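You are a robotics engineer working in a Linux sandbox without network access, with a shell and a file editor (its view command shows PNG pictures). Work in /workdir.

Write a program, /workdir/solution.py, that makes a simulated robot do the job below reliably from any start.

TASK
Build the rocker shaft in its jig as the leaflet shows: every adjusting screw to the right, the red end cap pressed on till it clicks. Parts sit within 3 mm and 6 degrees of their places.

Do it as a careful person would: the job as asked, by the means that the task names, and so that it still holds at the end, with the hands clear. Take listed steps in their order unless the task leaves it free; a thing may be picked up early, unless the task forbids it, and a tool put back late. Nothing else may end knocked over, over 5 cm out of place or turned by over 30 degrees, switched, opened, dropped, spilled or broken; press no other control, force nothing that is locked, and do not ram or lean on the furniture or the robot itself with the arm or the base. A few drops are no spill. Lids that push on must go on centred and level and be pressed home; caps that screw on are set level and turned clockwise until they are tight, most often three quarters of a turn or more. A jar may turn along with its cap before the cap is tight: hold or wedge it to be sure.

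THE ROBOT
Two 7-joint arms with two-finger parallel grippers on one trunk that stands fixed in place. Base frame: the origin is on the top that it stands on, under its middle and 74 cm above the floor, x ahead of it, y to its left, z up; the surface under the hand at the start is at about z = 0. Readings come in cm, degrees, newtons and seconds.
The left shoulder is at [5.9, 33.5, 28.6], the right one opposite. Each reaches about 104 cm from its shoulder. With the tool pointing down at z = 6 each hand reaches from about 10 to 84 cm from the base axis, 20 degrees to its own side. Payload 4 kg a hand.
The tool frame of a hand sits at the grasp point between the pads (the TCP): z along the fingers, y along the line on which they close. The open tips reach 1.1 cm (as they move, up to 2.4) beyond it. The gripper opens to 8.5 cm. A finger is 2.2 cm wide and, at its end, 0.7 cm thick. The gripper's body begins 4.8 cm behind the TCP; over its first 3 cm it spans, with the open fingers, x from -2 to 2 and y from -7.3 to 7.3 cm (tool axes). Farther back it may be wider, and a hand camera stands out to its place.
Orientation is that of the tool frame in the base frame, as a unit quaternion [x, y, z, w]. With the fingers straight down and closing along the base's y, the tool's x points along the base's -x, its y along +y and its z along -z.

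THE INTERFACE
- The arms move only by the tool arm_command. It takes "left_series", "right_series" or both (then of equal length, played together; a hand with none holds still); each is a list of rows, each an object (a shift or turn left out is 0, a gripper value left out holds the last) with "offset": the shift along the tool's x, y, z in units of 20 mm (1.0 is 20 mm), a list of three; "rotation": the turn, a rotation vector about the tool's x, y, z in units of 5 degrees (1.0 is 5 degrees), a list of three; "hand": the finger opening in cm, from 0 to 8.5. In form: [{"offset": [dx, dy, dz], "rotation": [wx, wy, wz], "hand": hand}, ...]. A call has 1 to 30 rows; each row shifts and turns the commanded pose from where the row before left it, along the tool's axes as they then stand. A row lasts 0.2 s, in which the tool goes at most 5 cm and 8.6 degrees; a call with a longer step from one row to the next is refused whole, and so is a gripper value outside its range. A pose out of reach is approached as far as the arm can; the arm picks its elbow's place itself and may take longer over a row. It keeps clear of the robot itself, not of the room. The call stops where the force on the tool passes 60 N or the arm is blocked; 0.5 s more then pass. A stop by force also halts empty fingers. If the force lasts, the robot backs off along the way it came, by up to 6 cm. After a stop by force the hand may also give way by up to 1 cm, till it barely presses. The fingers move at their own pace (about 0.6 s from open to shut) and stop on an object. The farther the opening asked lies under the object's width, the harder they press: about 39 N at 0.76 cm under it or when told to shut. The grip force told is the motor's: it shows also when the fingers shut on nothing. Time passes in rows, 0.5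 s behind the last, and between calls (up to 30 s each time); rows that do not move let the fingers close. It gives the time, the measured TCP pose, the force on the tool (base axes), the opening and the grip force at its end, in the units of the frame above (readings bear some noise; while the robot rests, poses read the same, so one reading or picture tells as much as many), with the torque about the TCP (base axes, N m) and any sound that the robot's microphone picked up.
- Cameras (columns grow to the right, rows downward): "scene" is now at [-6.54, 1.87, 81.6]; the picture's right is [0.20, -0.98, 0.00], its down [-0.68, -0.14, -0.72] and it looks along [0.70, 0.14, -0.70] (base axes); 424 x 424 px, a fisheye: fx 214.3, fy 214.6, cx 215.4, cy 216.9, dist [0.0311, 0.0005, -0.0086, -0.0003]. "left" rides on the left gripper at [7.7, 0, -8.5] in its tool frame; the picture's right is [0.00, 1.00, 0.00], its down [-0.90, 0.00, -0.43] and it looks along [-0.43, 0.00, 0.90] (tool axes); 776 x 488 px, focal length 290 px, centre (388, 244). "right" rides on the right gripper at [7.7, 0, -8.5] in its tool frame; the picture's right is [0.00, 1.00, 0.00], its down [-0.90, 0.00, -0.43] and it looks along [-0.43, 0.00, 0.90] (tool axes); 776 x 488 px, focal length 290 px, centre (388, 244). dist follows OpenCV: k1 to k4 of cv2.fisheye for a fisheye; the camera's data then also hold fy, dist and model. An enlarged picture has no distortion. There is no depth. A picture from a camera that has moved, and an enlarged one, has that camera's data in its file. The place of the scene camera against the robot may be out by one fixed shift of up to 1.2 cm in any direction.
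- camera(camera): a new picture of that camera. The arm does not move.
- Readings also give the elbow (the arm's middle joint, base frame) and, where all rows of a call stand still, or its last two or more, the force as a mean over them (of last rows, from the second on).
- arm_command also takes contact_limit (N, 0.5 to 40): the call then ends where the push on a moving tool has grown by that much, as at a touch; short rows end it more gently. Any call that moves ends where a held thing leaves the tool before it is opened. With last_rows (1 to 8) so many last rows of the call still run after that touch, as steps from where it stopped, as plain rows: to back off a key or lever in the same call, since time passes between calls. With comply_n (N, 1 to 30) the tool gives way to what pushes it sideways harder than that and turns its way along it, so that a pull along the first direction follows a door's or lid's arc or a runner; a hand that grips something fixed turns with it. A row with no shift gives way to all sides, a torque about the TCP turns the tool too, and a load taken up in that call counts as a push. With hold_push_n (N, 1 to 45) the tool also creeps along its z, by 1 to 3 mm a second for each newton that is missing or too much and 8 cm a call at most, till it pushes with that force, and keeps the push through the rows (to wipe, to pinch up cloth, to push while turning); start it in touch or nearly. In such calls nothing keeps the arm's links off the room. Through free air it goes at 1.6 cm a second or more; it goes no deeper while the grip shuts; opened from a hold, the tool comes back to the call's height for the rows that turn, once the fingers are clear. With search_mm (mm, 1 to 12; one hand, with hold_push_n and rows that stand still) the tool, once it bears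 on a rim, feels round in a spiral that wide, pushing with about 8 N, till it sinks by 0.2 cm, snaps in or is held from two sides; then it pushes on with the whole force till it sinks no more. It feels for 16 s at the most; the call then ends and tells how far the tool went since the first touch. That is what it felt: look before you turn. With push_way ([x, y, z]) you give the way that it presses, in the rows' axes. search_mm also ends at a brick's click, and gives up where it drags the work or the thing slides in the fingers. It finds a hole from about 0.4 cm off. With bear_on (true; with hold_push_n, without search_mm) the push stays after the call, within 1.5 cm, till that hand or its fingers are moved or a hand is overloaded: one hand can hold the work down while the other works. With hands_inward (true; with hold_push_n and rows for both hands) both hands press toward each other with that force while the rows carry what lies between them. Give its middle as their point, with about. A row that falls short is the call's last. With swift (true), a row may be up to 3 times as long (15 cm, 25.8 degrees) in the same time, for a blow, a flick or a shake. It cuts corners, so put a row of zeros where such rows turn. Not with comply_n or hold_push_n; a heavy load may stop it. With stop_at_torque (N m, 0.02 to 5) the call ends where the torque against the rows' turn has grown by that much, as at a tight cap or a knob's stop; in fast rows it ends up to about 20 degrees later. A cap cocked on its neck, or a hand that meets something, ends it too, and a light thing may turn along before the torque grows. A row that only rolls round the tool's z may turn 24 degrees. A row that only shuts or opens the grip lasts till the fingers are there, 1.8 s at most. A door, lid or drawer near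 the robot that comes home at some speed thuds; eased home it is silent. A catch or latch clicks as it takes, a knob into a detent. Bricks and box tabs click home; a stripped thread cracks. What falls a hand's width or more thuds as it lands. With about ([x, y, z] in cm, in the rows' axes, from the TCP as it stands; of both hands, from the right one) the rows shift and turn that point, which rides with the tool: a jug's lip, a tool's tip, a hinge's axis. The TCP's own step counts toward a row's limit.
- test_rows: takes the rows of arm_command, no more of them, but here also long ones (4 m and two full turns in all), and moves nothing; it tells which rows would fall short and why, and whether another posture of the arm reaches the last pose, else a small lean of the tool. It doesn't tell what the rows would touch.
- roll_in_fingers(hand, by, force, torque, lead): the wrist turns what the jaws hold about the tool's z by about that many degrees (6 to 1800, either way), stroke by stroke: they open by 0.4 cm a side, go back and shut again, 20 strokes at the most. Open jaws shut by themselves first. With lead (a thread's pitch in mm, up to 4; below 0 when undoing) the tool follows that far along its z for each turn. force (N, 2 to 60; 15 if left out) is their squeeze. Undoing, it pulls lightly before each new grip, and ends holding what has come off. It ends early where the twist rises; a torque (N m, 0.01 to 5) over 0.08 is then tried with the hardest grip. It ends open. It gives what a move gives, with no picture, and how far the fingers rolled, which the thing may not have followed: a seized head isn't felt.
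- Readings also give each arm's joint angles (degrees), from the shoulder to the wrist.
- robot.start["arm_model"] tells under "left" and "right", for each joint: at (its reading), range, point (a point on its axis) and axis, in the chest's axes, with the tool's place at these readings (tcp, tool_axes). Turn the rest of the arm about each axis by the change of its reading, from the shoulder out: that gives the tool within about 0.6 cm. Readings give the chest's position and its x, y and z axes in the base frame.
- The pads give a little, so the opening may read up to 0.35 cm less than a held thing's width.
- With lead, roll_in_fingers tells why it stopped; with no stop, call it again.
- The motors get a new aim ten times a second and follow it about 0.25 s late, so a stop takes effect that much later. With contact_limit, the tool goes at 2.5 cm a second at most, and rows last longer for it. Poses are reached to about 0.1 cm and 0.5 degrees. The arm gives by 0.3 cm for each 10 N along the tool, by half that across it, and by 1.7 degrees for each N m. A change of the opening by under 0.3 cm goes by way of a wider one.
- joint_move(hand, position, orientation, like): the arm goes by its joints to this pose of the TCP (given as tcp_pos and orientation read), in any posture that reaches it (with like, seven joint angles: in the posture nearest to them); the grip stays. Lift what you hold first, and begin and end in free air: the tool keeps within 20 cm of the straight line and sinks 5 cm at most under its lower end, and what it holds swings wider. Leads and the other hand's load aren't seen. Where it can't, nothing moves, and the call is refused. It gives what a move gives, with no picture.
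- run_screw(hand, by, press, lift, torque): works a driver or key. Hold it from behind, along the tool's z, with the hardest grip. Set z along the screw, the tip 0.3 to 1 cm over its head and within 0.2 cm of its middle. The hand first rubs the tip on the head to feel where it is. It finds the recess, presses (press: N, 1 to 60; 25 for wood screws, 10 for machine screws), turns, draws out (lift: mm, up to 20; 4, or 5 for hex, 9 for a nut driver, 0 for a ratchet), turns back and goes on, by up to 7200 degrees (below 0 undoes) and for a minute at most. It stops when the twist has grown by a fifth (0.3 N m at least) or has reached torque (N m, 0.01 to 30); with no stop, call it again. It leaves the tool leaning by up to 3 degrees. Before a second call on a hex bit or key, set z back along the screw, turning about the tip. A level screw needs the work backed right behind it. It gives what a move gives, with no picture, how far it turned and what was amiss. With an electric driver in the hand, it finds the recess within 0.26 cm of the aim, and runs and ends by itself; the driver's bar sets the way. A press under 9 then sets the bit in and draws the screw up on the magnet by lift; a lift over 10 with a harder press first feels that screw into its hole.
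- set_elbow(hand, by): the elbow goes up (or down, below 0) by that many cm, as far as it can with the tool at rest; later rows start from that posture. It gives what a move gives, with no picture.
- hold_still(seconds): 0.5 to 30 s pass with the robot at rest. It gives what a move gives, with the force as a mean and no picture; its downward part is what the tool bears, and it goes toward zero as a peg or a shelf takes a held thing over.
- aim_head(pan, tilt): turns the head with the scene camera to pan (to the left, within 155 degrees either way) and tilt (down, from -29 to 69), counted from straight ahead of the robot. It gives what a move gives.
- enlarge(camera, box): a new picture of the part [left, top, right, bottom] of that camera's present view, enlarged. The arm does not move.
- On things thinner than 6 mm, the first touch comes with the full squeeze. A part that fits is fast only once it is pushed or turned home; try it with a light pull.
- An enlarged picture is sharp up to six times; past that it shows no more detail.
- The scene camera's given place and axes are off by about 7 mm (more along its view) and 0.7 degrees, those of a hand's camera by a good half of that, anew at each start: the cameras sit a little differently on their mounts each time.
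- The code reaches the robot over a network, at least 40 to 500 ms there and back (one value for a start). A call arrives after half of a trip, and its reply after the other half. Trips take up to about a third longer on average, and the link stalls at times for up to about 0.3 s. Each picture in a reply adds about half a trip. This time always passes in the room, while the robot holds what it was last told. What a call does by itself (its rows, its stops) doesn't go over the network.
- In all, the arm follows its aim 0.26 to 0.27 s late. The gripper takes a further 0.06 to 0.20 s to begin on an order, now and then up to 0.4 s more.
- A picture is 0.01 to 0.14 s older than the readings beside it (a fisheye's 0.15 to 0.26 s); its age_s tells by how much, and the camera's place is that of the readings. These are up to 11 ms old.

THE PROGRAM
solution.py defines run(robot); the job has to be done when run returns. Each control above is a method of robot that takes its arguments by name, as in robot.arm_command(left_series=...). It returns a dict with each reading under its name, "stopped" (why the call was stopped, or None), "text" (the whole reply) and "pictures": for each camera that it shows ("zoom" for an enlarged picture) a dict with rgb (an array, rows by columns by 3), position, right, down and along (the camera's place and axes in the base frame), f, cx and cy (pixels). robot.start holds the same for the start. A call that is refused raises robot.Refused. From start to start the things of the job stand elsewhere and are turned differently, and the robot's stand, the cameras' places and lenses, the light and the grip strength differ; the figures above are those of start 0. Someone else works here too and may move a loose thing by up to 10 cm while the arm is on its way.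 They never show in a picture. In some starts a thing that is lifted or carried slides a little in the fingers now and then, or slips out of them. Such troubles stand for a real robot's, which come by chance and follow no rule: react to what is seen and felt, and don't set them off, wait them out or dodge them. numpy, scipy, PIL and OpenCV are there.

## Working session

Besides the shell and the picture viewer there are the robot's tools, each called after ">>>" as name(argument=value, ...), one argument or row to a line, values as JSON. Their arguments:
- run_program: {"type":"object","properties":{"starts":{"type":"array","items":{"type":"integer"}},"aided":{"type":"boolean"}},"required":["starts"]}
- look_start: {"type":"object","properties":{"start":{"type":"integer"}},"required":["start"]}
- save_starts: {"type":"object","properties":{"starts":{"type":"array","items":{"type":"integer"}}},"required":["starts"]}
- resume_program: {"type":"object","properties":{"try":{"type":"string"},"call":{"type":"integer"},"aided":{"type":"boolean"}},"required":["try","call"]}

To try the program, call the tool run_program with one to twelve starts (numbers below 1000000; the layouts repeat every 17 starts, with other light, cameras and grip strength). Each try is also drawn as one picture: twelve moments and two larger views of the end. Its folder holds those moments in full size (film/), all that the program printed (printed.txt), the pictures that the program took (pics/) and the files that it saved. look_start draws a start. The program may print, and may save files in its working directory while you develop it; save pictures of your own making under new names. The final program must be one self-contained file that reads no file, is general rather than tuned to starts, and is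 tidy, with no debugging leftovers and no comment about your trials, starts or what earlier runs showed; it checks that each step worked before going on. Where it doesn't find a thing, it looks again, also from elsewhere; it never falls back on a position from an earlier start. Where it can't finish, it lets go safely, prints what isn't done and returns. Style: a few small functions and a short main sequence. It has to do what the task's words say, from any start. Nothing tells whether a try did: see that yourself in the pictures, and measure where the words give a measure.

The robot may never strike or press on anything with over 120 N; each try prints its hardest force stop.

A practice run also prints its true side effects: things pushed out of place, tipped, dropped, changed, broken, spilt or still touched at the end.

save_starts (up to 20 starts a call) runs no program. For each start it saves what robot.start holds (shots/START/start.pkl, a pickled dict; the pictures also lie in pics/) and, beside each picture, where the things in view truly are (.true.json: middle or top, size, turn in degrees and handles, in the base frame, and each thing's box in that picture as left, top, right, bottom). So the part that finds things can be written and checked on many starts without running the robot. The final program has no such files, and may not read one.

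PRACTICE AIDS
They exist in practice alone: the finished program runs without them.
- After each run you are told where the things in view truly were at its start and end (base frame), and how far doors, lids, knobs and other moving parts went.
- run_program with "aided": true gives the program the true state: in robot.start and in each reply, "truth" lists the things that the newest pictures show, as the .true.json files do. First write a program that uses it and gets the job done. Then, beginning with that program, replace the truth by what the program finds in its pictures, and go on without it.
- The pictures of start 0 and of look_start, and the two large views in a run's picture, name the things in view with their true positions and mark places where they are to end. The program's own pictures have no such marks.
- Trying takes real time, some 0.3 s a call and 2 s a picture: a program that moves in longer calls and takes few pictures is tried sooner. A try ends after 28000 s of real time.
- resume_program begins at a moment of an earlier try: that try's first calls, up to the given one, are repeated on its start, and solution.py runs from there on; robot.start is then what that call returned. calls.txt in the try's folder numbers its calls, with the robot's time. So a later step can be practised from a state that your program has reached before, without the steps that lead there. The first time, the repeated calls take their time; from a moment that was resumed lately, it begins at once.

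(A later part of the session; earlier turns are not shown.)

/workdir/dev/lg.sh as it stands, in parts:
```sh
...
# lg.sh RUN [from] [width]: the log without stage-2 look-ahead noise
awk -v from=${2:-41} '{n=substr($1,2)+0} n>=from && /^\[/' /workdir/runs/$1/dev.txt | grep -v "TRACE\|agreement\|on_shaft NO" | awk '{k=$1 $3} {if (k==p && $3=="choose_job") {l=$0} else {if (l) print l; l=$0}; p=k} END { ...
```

View /workdir/view/a.png

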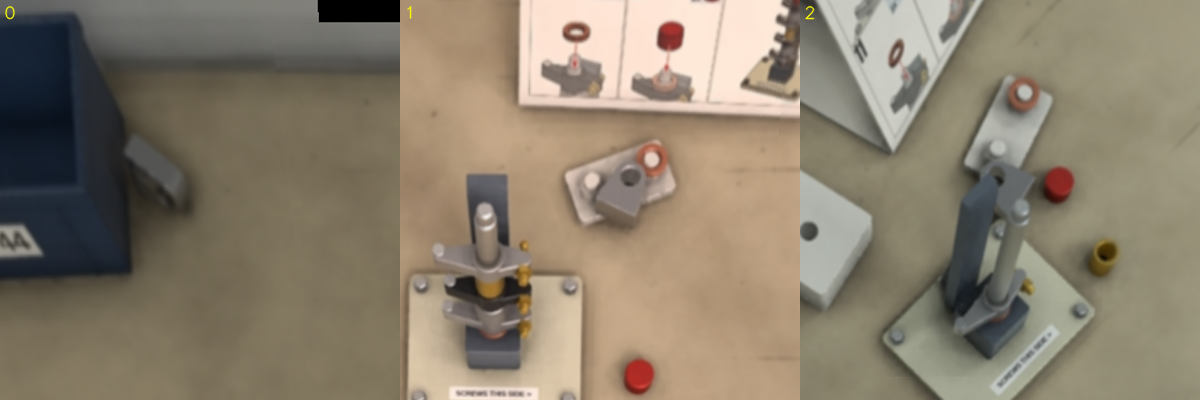

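```bash
cd /workdir && n=$(grep DROPPED runs/027_start97/dev.txt | tail -1 | sed 's/^\[\([0-9]*\).*/\1/'); awk -v from=$n '{n=substr($1,2)+0} n>=from' runs/027_start97/dev.txt | grep -v "choose_job.*z6 q[^S]*$\| take \| lower " | sed "s/\['jig.*holder'\]//; s/  */ /g; s/ ([0-9.]*)$//; s/q\[[^]]*\]//" | cut -c1-170 | head -50
```

```text
[582 1068s] DROPPED at [31.74 -4.93 22.44] 7 13
[582 1068s] >>> Setback: the end cap slipped out.
[592 1078s] survey end[33 -9 1]
[596 1088s] agreement shaft 0.65 4.4
[596 1088s] on_shaft NO end cap [ 31.09 3.96 18.27 -89.82 0.1 ] c0.29 TRUE [32.8, -8.9, 0.7] -130.0 180 dz -0.23 dyaw 0.0 each [0.38, 0.2]
[600 1095s] examine end cap [ 32.87 -8.96 0.7 0. 180. ] c0.56 TRUE [32.8, -8.9, 0.7] -130.0 180
[600 1095s] choose_job None
[600 1095s] choose_job r cost 6.0 lean 45>34 w2.56 z7  SETDOWN1 to [ 27. -16. 2. -45. 104.]
[607 1115s] examine end cap [ 32.86 -8.94 0.7 0. 180. ] c0.66 TRUE [32.8, -8.9, 0.7] -130.0 180
[607 1115s] choose_job r cost 6.0 lean 45>34 w2.56 z7  SETDOWN1 to [ 27. -16. 2. -45. 104.]
[616 1127s] measure_hold w2.52 d[ 0.04 -0.07 -0.01] rot[-0.11 0.06 0. ] part [ 27.21 -16.07 4.93 -44.89 104.25] TRUE [27.1, -16.0, 4.7] 150.0 105
[635 1149s] survey end[ 28 -16 1]
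[640 1162s] examine end cap [ 27.15 -15.51 1.09 136.11 91.53] c0.51 TRUE [27.1, -15.5, 1.3] 135.0 90
[640 1162s] choose_job None
[640 1162s] choose_job l cost 5.7 lean 20>42 w2.56 z6  SETDOWN1 to [ 27. -16. 1. -88. 30.]
[644 1176s] examine end cap [ 27.22 -15.62 1.09 135.22 91.53] c0.56 TRUE [27.1, -15.5, 1.3] 135.0 90
[644 1176s] choose_job l cost 5.3 lean 33>29 w2.56 z7  SETDOWN1 to [ 27. -16. 1. 91. 30.]
[655 1190s] measure_hold w2.58 d[ 0.06 -0.02 -0.34] rot[ 1.33 -2.73 -0. ] part [ 27.01 -16.07 5.06 90.42 27.2 ] TRUE [27.0, -16.0, 4.9] 110.0 152
[675 1213s] survey end[ 27 -16 1]
[680 1226s] examine end cap [ 26.64 -15.96 0.7 0. 180. ] c0.57 TRUE [26.6, -15.9, 0.7] 114.0 180
[680 1226s] choose_job None
[680 1226s] choose_job r cost 6.5 lean 45>40 w2.56 z7  SETDOWN1 to [ 27. -16. 2. -45. 104.]
[686 1242s] examine end cap [ 26.65 -15.9 0.7 0. 180. ] c0.65 TRUE [26.6, -15.9, 0.7] 114.0 180
[686 1242s] choose_job r cost 6.5 lean 33>49 w2.56 z7  SETDOWN1 to [ 27. -16. 2. 45. 104.]
[695 1254s] measure_hold w2.58 d[0.13 0.01 0.06] rot[-0.17 1.05 -0. ] part [ 27.22 -16.11 4.94 45.05 102.96] TRUE [27.1, -16.2, 4.7] -164.0 104
[714 1275s] survey end[ 28 -18 1]
[719 1288s] examine end cap [ 28.23 -17.83 0.7 0. 180. ] c0.57 TRUE [28.2, -17.8, 0.7] 151.0 180
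[719 1288s] choose_job None
[719 1288s] choose_job r cost 6.5 lean 45>40 w2.56 z7  SETDOWN1 to [ 27. -16. 2. -45. 104.]
[725 1303s] examine end cap [ 28.26 -17.81 0.7 0. 180. ] c0.65 TRUE [28.2, -17.8, 0.7] 151.0 180
[725 1303s] choose_job r cost 6.3 lean 33>49 w2.56 z7  SETDOWN1 to [ 27. -16. 2. -45. 104.]
[734 1314s] measure_hold w2.51 d[ 0.06 -0.06 -0. ] rot[ 0.78 -0.39 -0. ] part [ 27.29 -16.05 4.91 -44.85 104.82] TRUE [27.2, -16.0, 4.8] 127.0 105
[748 1331s] survey end[ 26 -18 1]
[753 1344s] examine end cap [ 25.76 -17.82 0.7 0. 180. ] c0.56 TRUE [25.7, -17.8, 0.7] 122.0 180
[753 1344s] choose_job None
[753 1344s] choose_job r cost 6.8 lean 45>40 w2.56 z7  SETDOWN1 to [ 27. -16. 2. -45. 104.]
[759 1360s] examine end cap [ 25.78 -17.78 0.7 0. 180. ] c0.65 TRUE [25.7, -17.8, 0.7] 122.0 180
[759 1360s] choose_job r cost 6.5 lean 33>49 w2.56 z7  SETDOWN1 to [ 27. -16. 2. 45. 104.]
[768 1372s] measure_hold w2.51 d[ 0.08 0.03 -0.01] rot[-0.7 -0.11 -0. ] part [ 27.21 -15.97 4.84 44.67 104.03] TRUE [27.1, -15.9, 4.8] -157.0 104
[787 1394s] survey end[ 27 -17 1]
[787 1394s] >>> Setback: the end cap can't be laid handily.
[793 1394s] survey end[ 27 -17 1]
[798 1410s] examine end cap [ 26.49 -16.15 1. -116.58 92.47] c0.52 TRUE [26.3, -16.2, 1.3] -116.0 90
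[798 1410s] choose_job None
[798 1410s] choose_job l cost 5.0 lean 33>30 w2.56 z7  SETDOWN1 to [ 27. -16. 1. -114. 30.]
[801 1417s] examine end cap [ 26.42 -16.24 1.3 -113.93 90. ] c0.52 TRUE [26.3, -16.2, 1.3] -116.0 90
[801 1417s] choose_job l cost 4.4 lean 33>27 w2.56 z7  SETDOWN1 to [ 27. -16. 1. -114. 30.]
[811 1430s] measure_hold w2.59 d[-0.05 -0.04 -0.23] rot[-0.57 1.26 0. ] part [ 27.44 -16.22 4.97 -114.24 28.9 ] TRUE [27.4, -16.2, 4.9] 169.0 150
[827 1449s] survey end[ 28 -16 1]
[832 1462s] examine end cap [ 27.52 -16.31 0.7 0. 180. ] c0.57 TRUE [27.5, -16.3, 0.7] 167.0 180
```

```bash
cd /workdir && cat mk.sh && wc -l src/*.py && cat src/a_shapes.py src/b_see.py
```

```text
#!/bin/sh
cd /workdir; cat src/*.py > solution.py
[ "$1" = final ] || cat dev/z_dev.py >> solution.py
[ "$1" = drop ] && { echo "_DROP = lambda i, n: $2"; echo "_STOP = ${3:-99}"; cat dev/z_drop.py; } >> solution.py
python3 -m py_compile solution.py && wc -l solution.py
  252 src/a_shapes.py
  116 src/b_see.py
  216 src/c_find.py
  216 src/d_arm.py
  216 src/e_plan.py
  175 src/f_cell.py
  417 src/g_job.py
 1608 total
"""Builds the rocker shaft in its jig. Lengths are in cm, angles in degrees, poses are 4 x 4 matrices."""
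import re
from contextlib import suppress
from copy import copy
from dataclasses import dataclass, replace
from functools import cache, cached_property
from itertools import islice, product

import cv2
import numpy as np
from numpy.linalg import inv, norm
from scipy.spatial import ConvexHull
from scipy.spatial.transform import Rotation


# ---------------------------------------------------------------- poses and solids

def shift(x=0.0, y=0.0, z=0.0):
    pose = np.eye(4)
    pose[:3, 3] = x, y, z
    return pose


def twist(step):
    """The pose for three shifts and a rotation vector."""
    pose = shift(*step[:3])
    pose[:3, :3] = cv2.Rodrigues(np.radians(np.array(step[3:], float)))[0]
    return pose


def turn(x=0.0, y=0.0, z=0.0):
    return twist([0, 0, 0, x, y, z])


def apply(pose, points):
    return np.asarray(points) @ pose[..., :3, :3].swapaxes(-1, -2) + (pose[:3, 3] if pose.ndim == 2 else pose[:, None, :3, 3])


def unit(vector):
    return vector / np.maximum(norm(vector, axis=-1, keepdims=True), 1e-9)


def spin(pose):
    """The rotation vector of a pose, or of each of many."""
    return Rotation.from_matrix(pose[..., :3, :3]).as_rotvec(degrees=True)


def tipping(a, b):
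    """The rotation vector that turns direction a onto direction b by the shortest way."""
    return Rotation.align_vectors([b], [a])[0].as_rotvec(degrees=True)


def between(a, b, share):
    """The pose that far along the straight way from a to b."""
    pose = a + (b - a) * share
    pose[..., :3, :3] = a[..., :3, :3] @ Rotation.from_rotvec(spin(inv(a) @ b) * share, degrees=True).as_matrix()
    return pose


def apart(a, b):
    """The distance and the angle between two poses."""
    return norm(a[..., :3, 3] - b[..., :3, 3], axis=-1), norm(spin(inv(a) @ b), axis=-1)


def alike(a, b):
    distance, angle = apart(a, b)
    return distance < 4 and angle < 18


def wrapped(degrees):
    return (degrees + 180) % 360 - 180


def heading(vector):
    return np.degrees(np.arctan2(vector[1], vector[0]))


def lean(pose):
    """The angle between the z axis of a pose and straight up."""
    return np.degrees(np.arccos(np.clip(pose[..., 2, 2], -1, 1)))


def box(xs, ys, zs):
    return np.array(list(product(xs, ys, zs)), float)


def drum(radius, zs, x=0.0, y=0.0, sides=32):
    around = np.arange(sides) * 2 * np.pi / sides
    return np.array([(x + radius * np.cos(a), y + radius * np.sin(a), z) for z in zs for a in around])


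def slab(width, depth, zs, corner):
    """A plate with rounded corners."""
    return np.vstack([drum(corner, zs, x * (width / 2 - corner), y * (depth / 2 - corner), 16)
                      for x in (-1, 1) for y in (-1, 1)])


def bevelled(half, *circles, bevel=0.08):
    """The hull of circles, each a radius and a middle, drawn out along z and bevelled at both ends."""
    return np.vstack([drum(radius - cut, (cut - bevel + half, bevel - cut - half), x, y, 32 if radius > 0.3 else 8)
                      for radius, x, y in circles for cut in (0, bevel)])


def rod(a, b, radius):
    a, b = np.asarray(a, float), np.asarray(b, float)
    ring = apply(turn(*tipping((0, 0, 1), b - a)), drum(radius, [0], sides=12))
    return np.vstack([a + ring, b + ring])


class Solid:
    """A union of convex pieces, each given as its colour and its corners. The robot gives it a berth that wide."""

    def __init__(self, *pieces, step=0.12, berth=0.0):
        self.colours = [colour for colour, _ in pieces]
        self.hulls = [ConvexHull(corners) for _, corners in pieces]
        self.corners = [hull.points[hull.vertices] for hull in self.hulls]
        self.planes = [np.unique(hull.equations.round(5), axis=0) for hull in self.hulls]
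        self.points = np.vstack(self.corners)
        self.low, self.high = self.points.min(0), self.points.max(0)
        self.bounds = np.c_[np.vstack([np.eye(3), -np.eye(3)]), np.r_[-self.high, self.low]]
        self.step, self.berth = step, berth

    @cached_property
    def edges(self):
        """Points along the edges, each with its direction, its two faces' normals and the length it stands for."""
        rows = []
        for index, hull in enumerate(self.hulls):
            others = [planes for i, planes in enumerate(self.planes) if i != index]
            for i, k in product(range(len(hull.simplices)), range(3)):
                j = hull.neighbors[i, k]
                normals = hull.equations[[i, j], :3]
                if j > i and normals[0] @ normals[1] < 0.99999:
                    a, b = hull.points[np.delete(hull.simplices[i], k)]
                    count = int(np.ceil(norm(b - a) / self.step))
                    for point in a + (b - a) * (np.arange(count)[:, None] + 0.5) / count:
                        if all((planes[:, :3] @ point + planes[:, 3]).max() > -1e-3 for planes in others):
                            rows.append([*point, *unit(b - a), *normals.ravel(), norm(b - a) / count])
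        return np.array(rows)

    def hides(self, eye, points):
        """Which points lie behind this solid, seen from the eye."""
        def behind(planes, points):
            near = points @ planes[:, :3].T + planes[:, 3] + 0.004
            rate = planes[:, :3] @ eye + planes[:, 3] + 0.004 - near
            cross = -near / np.where(np.abs(rate) < 1e-9, 1e-9, rate)
            return np.where(rate < 0, cross, 0).max(1, initial=0) < np.where(rate >= 0, cross, 1).min(1, initial=1)

        hidden = behind(self.bounds, points)
        if hidden.any():
            hidden[hidden] = np.any([behind(planes, points[hidden]) for planes in self.planes], axis=0)
        return hidden

    def distance(self, points, reach):
        """How far the points are from this solid and its berth at least. Beyond reach the figure is rough."""
        gap = np.maximum(self.low - points, points - self.high).max(-1)
        near = gap < reach + self.berth
        if near.any():
            close = points[near]
            gap[near] = np.maximum(gap[near], np.min([(close @ p[:, :3].T + p[:, 3]).max(1) for p in self.planes], axis=0))
        return gap - self.berth


# ---------------------------------------------------------------- the things of the job
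# A part's origin is the middle of its bore, with z along it; x and y lie as in the jig when it is built in.
# The jig's origin is under its socket; x points to the screws' side and y to the guide bar.

def bore(*zs, radius=0.92):
    return [("any", drum(radius, (z - 0.002, z + 0.002))) for z in zs]


def tube(colour, radius, half, bevel):
    return Solid((colour, bevelled(half, (radius, 0, 0), bevel=bevel)), *bore(-half, half))


def rocker(colour, reach):
    along_y = turn(x=-90)
    return Solid((colour, bevelled(0.81, (1.31, 0, 0))),
                 (colour, bevelled(0.5, (1.2, 0, 0), (0.6, 2.7, 0))),
                 (colour, bevelled(0.5, (1.2, 0, 0), (0.45, -reach, 0.2))),
                 ("steel", drum(0.51, (-0.55, 0.55), -reach, 0.46)),
                 ("brass", apply(along_y, np.vstack([drum(0.34, (-1.7, 1.35), 2.7, sides=16), drum(0.18, (1.55,), 2.7, sides=16)]))),
                 ("brass", apply(along_y, drum(0.62, (-1.1, -0.6), 2.7, sides=6))),
                 *bore(-0.81, 0.81))


@dataclass(eq=False)
class Kind:
    name: str
    solid: Solid
    rests: tuple = (np.eye(4),)  # the poses in which it can lie on the bench, the likeliest first
    height: float = 0.0
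    grips: tuple = ()  # each is a point, the direction in which the fingers close, the width there and a cost
    round: bool = False
    reversible: bool = False
    handles: tuple = ()  # further grips, good only for moving it about
    propped: tuple = ()  # further poses in which it may be found, on its end or on top of something
    patch: tuple = ()  # the colour and the size in pixels of the patch that gives it away, if not its first piece

    @property
    def length(self):
        return (self.solid.high - self.solid.low).max()

    @property
    def swivels(self):
        return "rocker" in self.name


def radial(width, *zs):
    return [((0, 0, z), turn(z=yaw)[:3, 0], width, 0) for z in zs for yaw in range(0, 180, 15)]


def axial(width):
    return [((0, 0, 0), (0, 0, 1), width, 2)]


def rocker_kind(name, colour, reach):
    rests = [shift(z=0.8), shift(z=0.8) @ turn(x=180), shift(z=1.3) @ turn(x=90), shift(z=1.3) @ turn(x=-90)]
    grips = [((0, 0, 0), (0, 1, 0), 2.55, 0), ((1.4 - reach / 2, 0.1, 0), (1, 0, 0), reach + 3.8, 4)]
    return Kind(name, rocker(colour, reach), rests, 1.6, grips, handles=[((-reach - 0.7, 0.31, 0), (0, 1, 0), 1.33, 3), *axial(1.6)])


SHAFT = Kind("shaft", Solid(("steel", drum(0.8, (-8.5, 7.58))), ("steel", drum(1.19, (-6.1, -5.78))),
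                            ("steel", drum(0.6, (7.4, 8.47))), step=0.25),
             [shift(z=0.97) @ turn(x=-91.7)],
             17.2, radial(1.6, 3.4, -0.5), round=True, handles=radial(1.6, -3.8, 6),
             propped=[shift(z=8.5), *(shift(z=0.85 + abs(tilt) / 7.3) @ turn(x=-90 - tilt) for tilt in (10, -10, 19, -19, 30, -30))])
WASHER = Kind("washer", tube("copper", 1.41, 0.2, 0.04), [shift(z=0.2)], 0.4, radial(2.78, 0), round=True, reversible=True,
              propped=[shift(z=1.8)])
SPACER = Kind("spacer", tube("brass", 1.19, 1.1, 0.08), [shift(z=1.1), shift(z=1.15) @ turn(x=90)], 2.2, radial(2.28, 0),
              round=True, reversible=True, handles=axial(2.2))
CAP = Kind("end cap", Solid(("red", np.vstack([drum(1.32, (-0.68, 0.55)), drum(1.19, (0.68,))])), *bore(-0.68, radius=0.72)),
           [shift(z=0.7), shift(z=0.7) @ turn(x=180), shift(z=1.3) @ turn(x=90)], 1.4, radial(2.56, 0), round=True,
           handles=axial(1.35))
INLET = rocker_kind("inlet rocker", "steel", 3.8)
EXHAUST = rocker_kind("exhaust rocker", "black", 3.3)
PEDESTAL = Kind("pedestal", Solid(("steel", bevelled(1.01, (1.42, 0, 0), *product([0.1], (-1.82, 1.82), (2.25, 2.92)))),
                                  *bore(-1.01, 1.01)),
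                [shift(z=1.0), shift(z=3.0) @ turn(x=-90), shift(z=1.4) @ turn(y=90) @ turn(z=12.5)], 2.0,
                [((0, 2.3, 0), (1, 0, 0), 3.8, 0), ((0, 0.8, 0), (0, 1, 0), 4.4, 1)], reversible=True, handles=axial(2.0))
ORDER = [SHAFT, WASHER, INLET, PEDESTAL, EXHAUST, SPACER, INLET, PEDESTAL, EXHAUST, WASHER, CAP]

JIG = Kind("jig", Solid(("plate", slab(15.6, 12.4, (0, 0.98), 0.6)), ("blue", slab(4.8, 4.8, (0.98, 3.94), 0.4)),
                        ("blue", np.vstack([box((-1.48, 1.48), (3.07, 4.3), (0.98, 15.5)), box((-1.48, 1.48), (3.57, 4.3), (16.2,))])),
                        ("white", box((-4, 4), (-5.2, -4.0), (0.98, 0.99))), *bore(3.94), step=0.25), patch=("blue", 8))
IN_HOLDER = shift(z=9.1)  # the shaft in its holder's frame
SHAFT_HOLDER = Kind("shaft holder", Solid(("white", slab(8.4, 8.4, (0, 3.0), 0.5)), step=0.3), patch=("white", 14))
WASHER_HOLDER = Kind("washer holder", Solid(("steel", slab(9.2, 4.8, (0, 0.76), 0.4)),
                                            *[("any", drum(1.1, (0.76, 1.6), x)) for x in (-2.8, 2.8)], step=0.3), patch=("copper", 4))
LEAFLET = Kind("leaflet", Solid(("white", np.vstack([box((-21, 21), (-9.6, 9.6), (0,)), box((-21, 21), (2.5, 4), (26.5,))])), berth=1.2))
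WALL = Kind("wall", Solid(("white", box((-200, 200), (0, 100), (0, 200))), berth=2))
MAST = Solid(("black", drum(5.2, (0, 4.2), sides=12)), ("black", box((-9.5, 7.2), (-2.6, 2.6), (3, 10.4))),
             ("black", drum(2.5, (9, 14.5), -7, sides=12)), ("black", rod((0, 0, 8), (-17.6, 0, 75), 2.5)), berth=0.6)


# ---------------------------------------------------------------- pictures

@dataclass
class View:
    """A pinhole picture and the pose of its camera."""
    rgb: np.ndarray
    pose: np.ndarray
    focal: float
    centre: tuple
    robot: tuple = ()

    @classmethod
    def of(cls, picture, robot=()):
        pose = shift(*picture["position"])
        pose[:3, :3] = Rotation.from_matrix(np.array([picture[k] for k in ("right", "down", "along")]).T).as_matrix()
        rgb = cv2.GaussianBlur(picture["rgb"].astype(np.float32), (0, 0), 0.8)
        return cls(rgb, pose, picture["f"], (picture["cx"], picture["cy"]), robot)

    def on(self, mount):
        return replace(self, pose=self.pose @ mount)

    def project(self, points):
        seen = apply(inv(self.pose), points)
        return seen[..., :2] / np.maximum(seen[..., 2:], 1e-3) * self.focal + self.centre

    def inside(self, pixels, border=2):
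        return ((pixels > border) & (pixels < np.array(self.rgb.shape[1::-1]) - 1 - border)).all(-1)

    def hidden(self, points, screens=()):
        """Which points lie behind one of the screens, or behind the robot as it stood for this picture."""
        hidden = np.zeros(len(points), bool)
        for solid, pose in [*screens, *self.robot]:
            hidden |= solid.hides(apply(inv(pose), self.pose[:3, 3]), apply(inv(pose), points))
        return hidden


def outline(view, solid, pose, screens):
    """The edge points of a solid that show in the view: place in the solid, weight, pixel, normal, pixels per cm."""
    edges = solid.edges
    eye = apply(inv(pose), view.pose[:3, 3])
    facing = np.einsum("nfk,nk->nf", edges[:, 6:12].reshape(-1, 2, 3), eye - edges[:, :3]) > 0
    sharp = np.einsum("nk,nk->n", edges[:, 6:9], edges[:, 9:12]) < 0.8
    edges = edges[(facing[:, 0] != facing[:, 1]) | (facing.all(1) & sharp)]
    points = apply(pose, edges[:, :3])
    shown = view.inside(view.project(points)) & ~view.hidden(points, [(solid, pose), *screens])
    edges, points = edges[shown], points[shown]
    pixels = view.project(points)
    along = (view.project(apply(pose, edges[:, :3] + 0.01 * edges[:, 3:6])) - pixels) / 0.01
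    scale = view.focal / apply(inv(view.pose), points)[:, 2]
    return edges[:, :3], edges[:, 12] * norm(along, axis=1) / scale, pixels, unit(along)[:, ::-1] * [1, -1], scale


def edge_offsets(view, pixels, normals, spread):
    """Across each edge point: the offset in pixels of the likeliest step in the picture, and how clear it is."""
    steps = np.linspace(-2.5, 2.5, 41)
    spread = np.maximum(spread, 1.2)[:, None]
    along = normals[:, None, ::-1] * [1, -1]
    where = (pixels[:, None] + (steps * spread)[..., None] * normals[:, None]).astype(np.float32)
    half = np.maximum(1.0, spread / 8)[..., None] * normals[:, None]

    def colour(offset):
        return sum(cv2.remap(view.rgb, (where + offset + k * along).astype(np.float32), None, cv2.INTER_LINEAR,
                             borderMode=cv2.BORDER_REPLICATE) for k in (-1.5, 0, 1.5)) / 3

    ahead, behind = colour(half), colour(-half)
    step = norm(ahead - behind, axis=-1)
    contrast = step / ((ahead + behind).mean(-1) / 2 + 25)
    peak = (step >= np.roll(step, 1, 1)) & (step >= np.roll(step, -1, 1))
    merit = peak * contrast / (contrast + 0.12) * np.exp(-steps ** 2 / 2)
    best = merit[:, 1:-1].argmax(1) + 1
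    row = np.arange(len(best))
    before, at, after = (step[row, best + k] for k in (-1, 0, 1))
    fine = np.clip((after - before) / (2 * np.maximum(2 * at - before - after, 1e-6)), -0.5, 0.5)
    return (steps[best] + fine * (steps[1] - steps[0])) * spread[:, 0], merit[row, best]


def agreement(views, solid, pose, screens=(), spread=0.04):
    """How well the solid's edges show in the views, from 0 to 1, and the length of edge by which that is judged."""
    met = total = 0.0
    for view in views:
        _, length, pixels, normals, scale = outline(view, solid, pose, screens)
        if len(pixels):
            met += edge_offsets(view, pixels, normals, spread * scale)[1] @ length
            total += length.sum()
    return met / max(total, 1e-6), total / len(views)


def fit(views, solid, pose, freedom, screens=(), pivot=np.eye(4), camera_freedom=(0,) * 6):
    """Moves the solid, and if allowed the camera on its mount, till its edges lie on those in the views.

    A freedom gives the likely size of each of the three shifts and three turns, in the axes of the pivot.
    Returns the pose and the camera's correction."""
    sizes = np.array([*freedom, *camera_freedom], float)
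    free = np.eye(12)[sizes > 0] * sizes
    guess = np.zeros(len(free))

    def placed(values):
        step = values @ free
        return pose @ pivot @ twist(step[:6]) @ inv(pivot), twist(step[6:])

    for spread in np.repeat((0.25, 0.15, 0.1, 0.06, 0.04, 0.03), 2):
        slopes, misses = [np.eye(len(free))], [-guess]
        place, mount = placed(guess)
        nudged = [placed(guess + 1e-3 * axis) for axis in np.eye(len(free))]
        for view in views:
            points, length, pixels, normals, scale = outline(view.on(mount), solid, place, screens)
            if len(points) > 10:
                offset, merit = edge_offsets(view, pixels, normals, spread * scale)
                weight = np.sqrt(merit * length / 0.3) / (spread * scale + 0.5)
                moved = [((view.on(m).project(apply(p, points)) - pixels) * normals).sum(1) / 1e-3 for p, m in nudged]
                slopes.append(np.transpose(moved) * weight[:, None])
                misses.append(offset * weight)
        guess = guess + np.linalg.lstsq(np.vstack(slopes), np.concatenate(misses), rcond=None)[0]
    return placed(guess)
```

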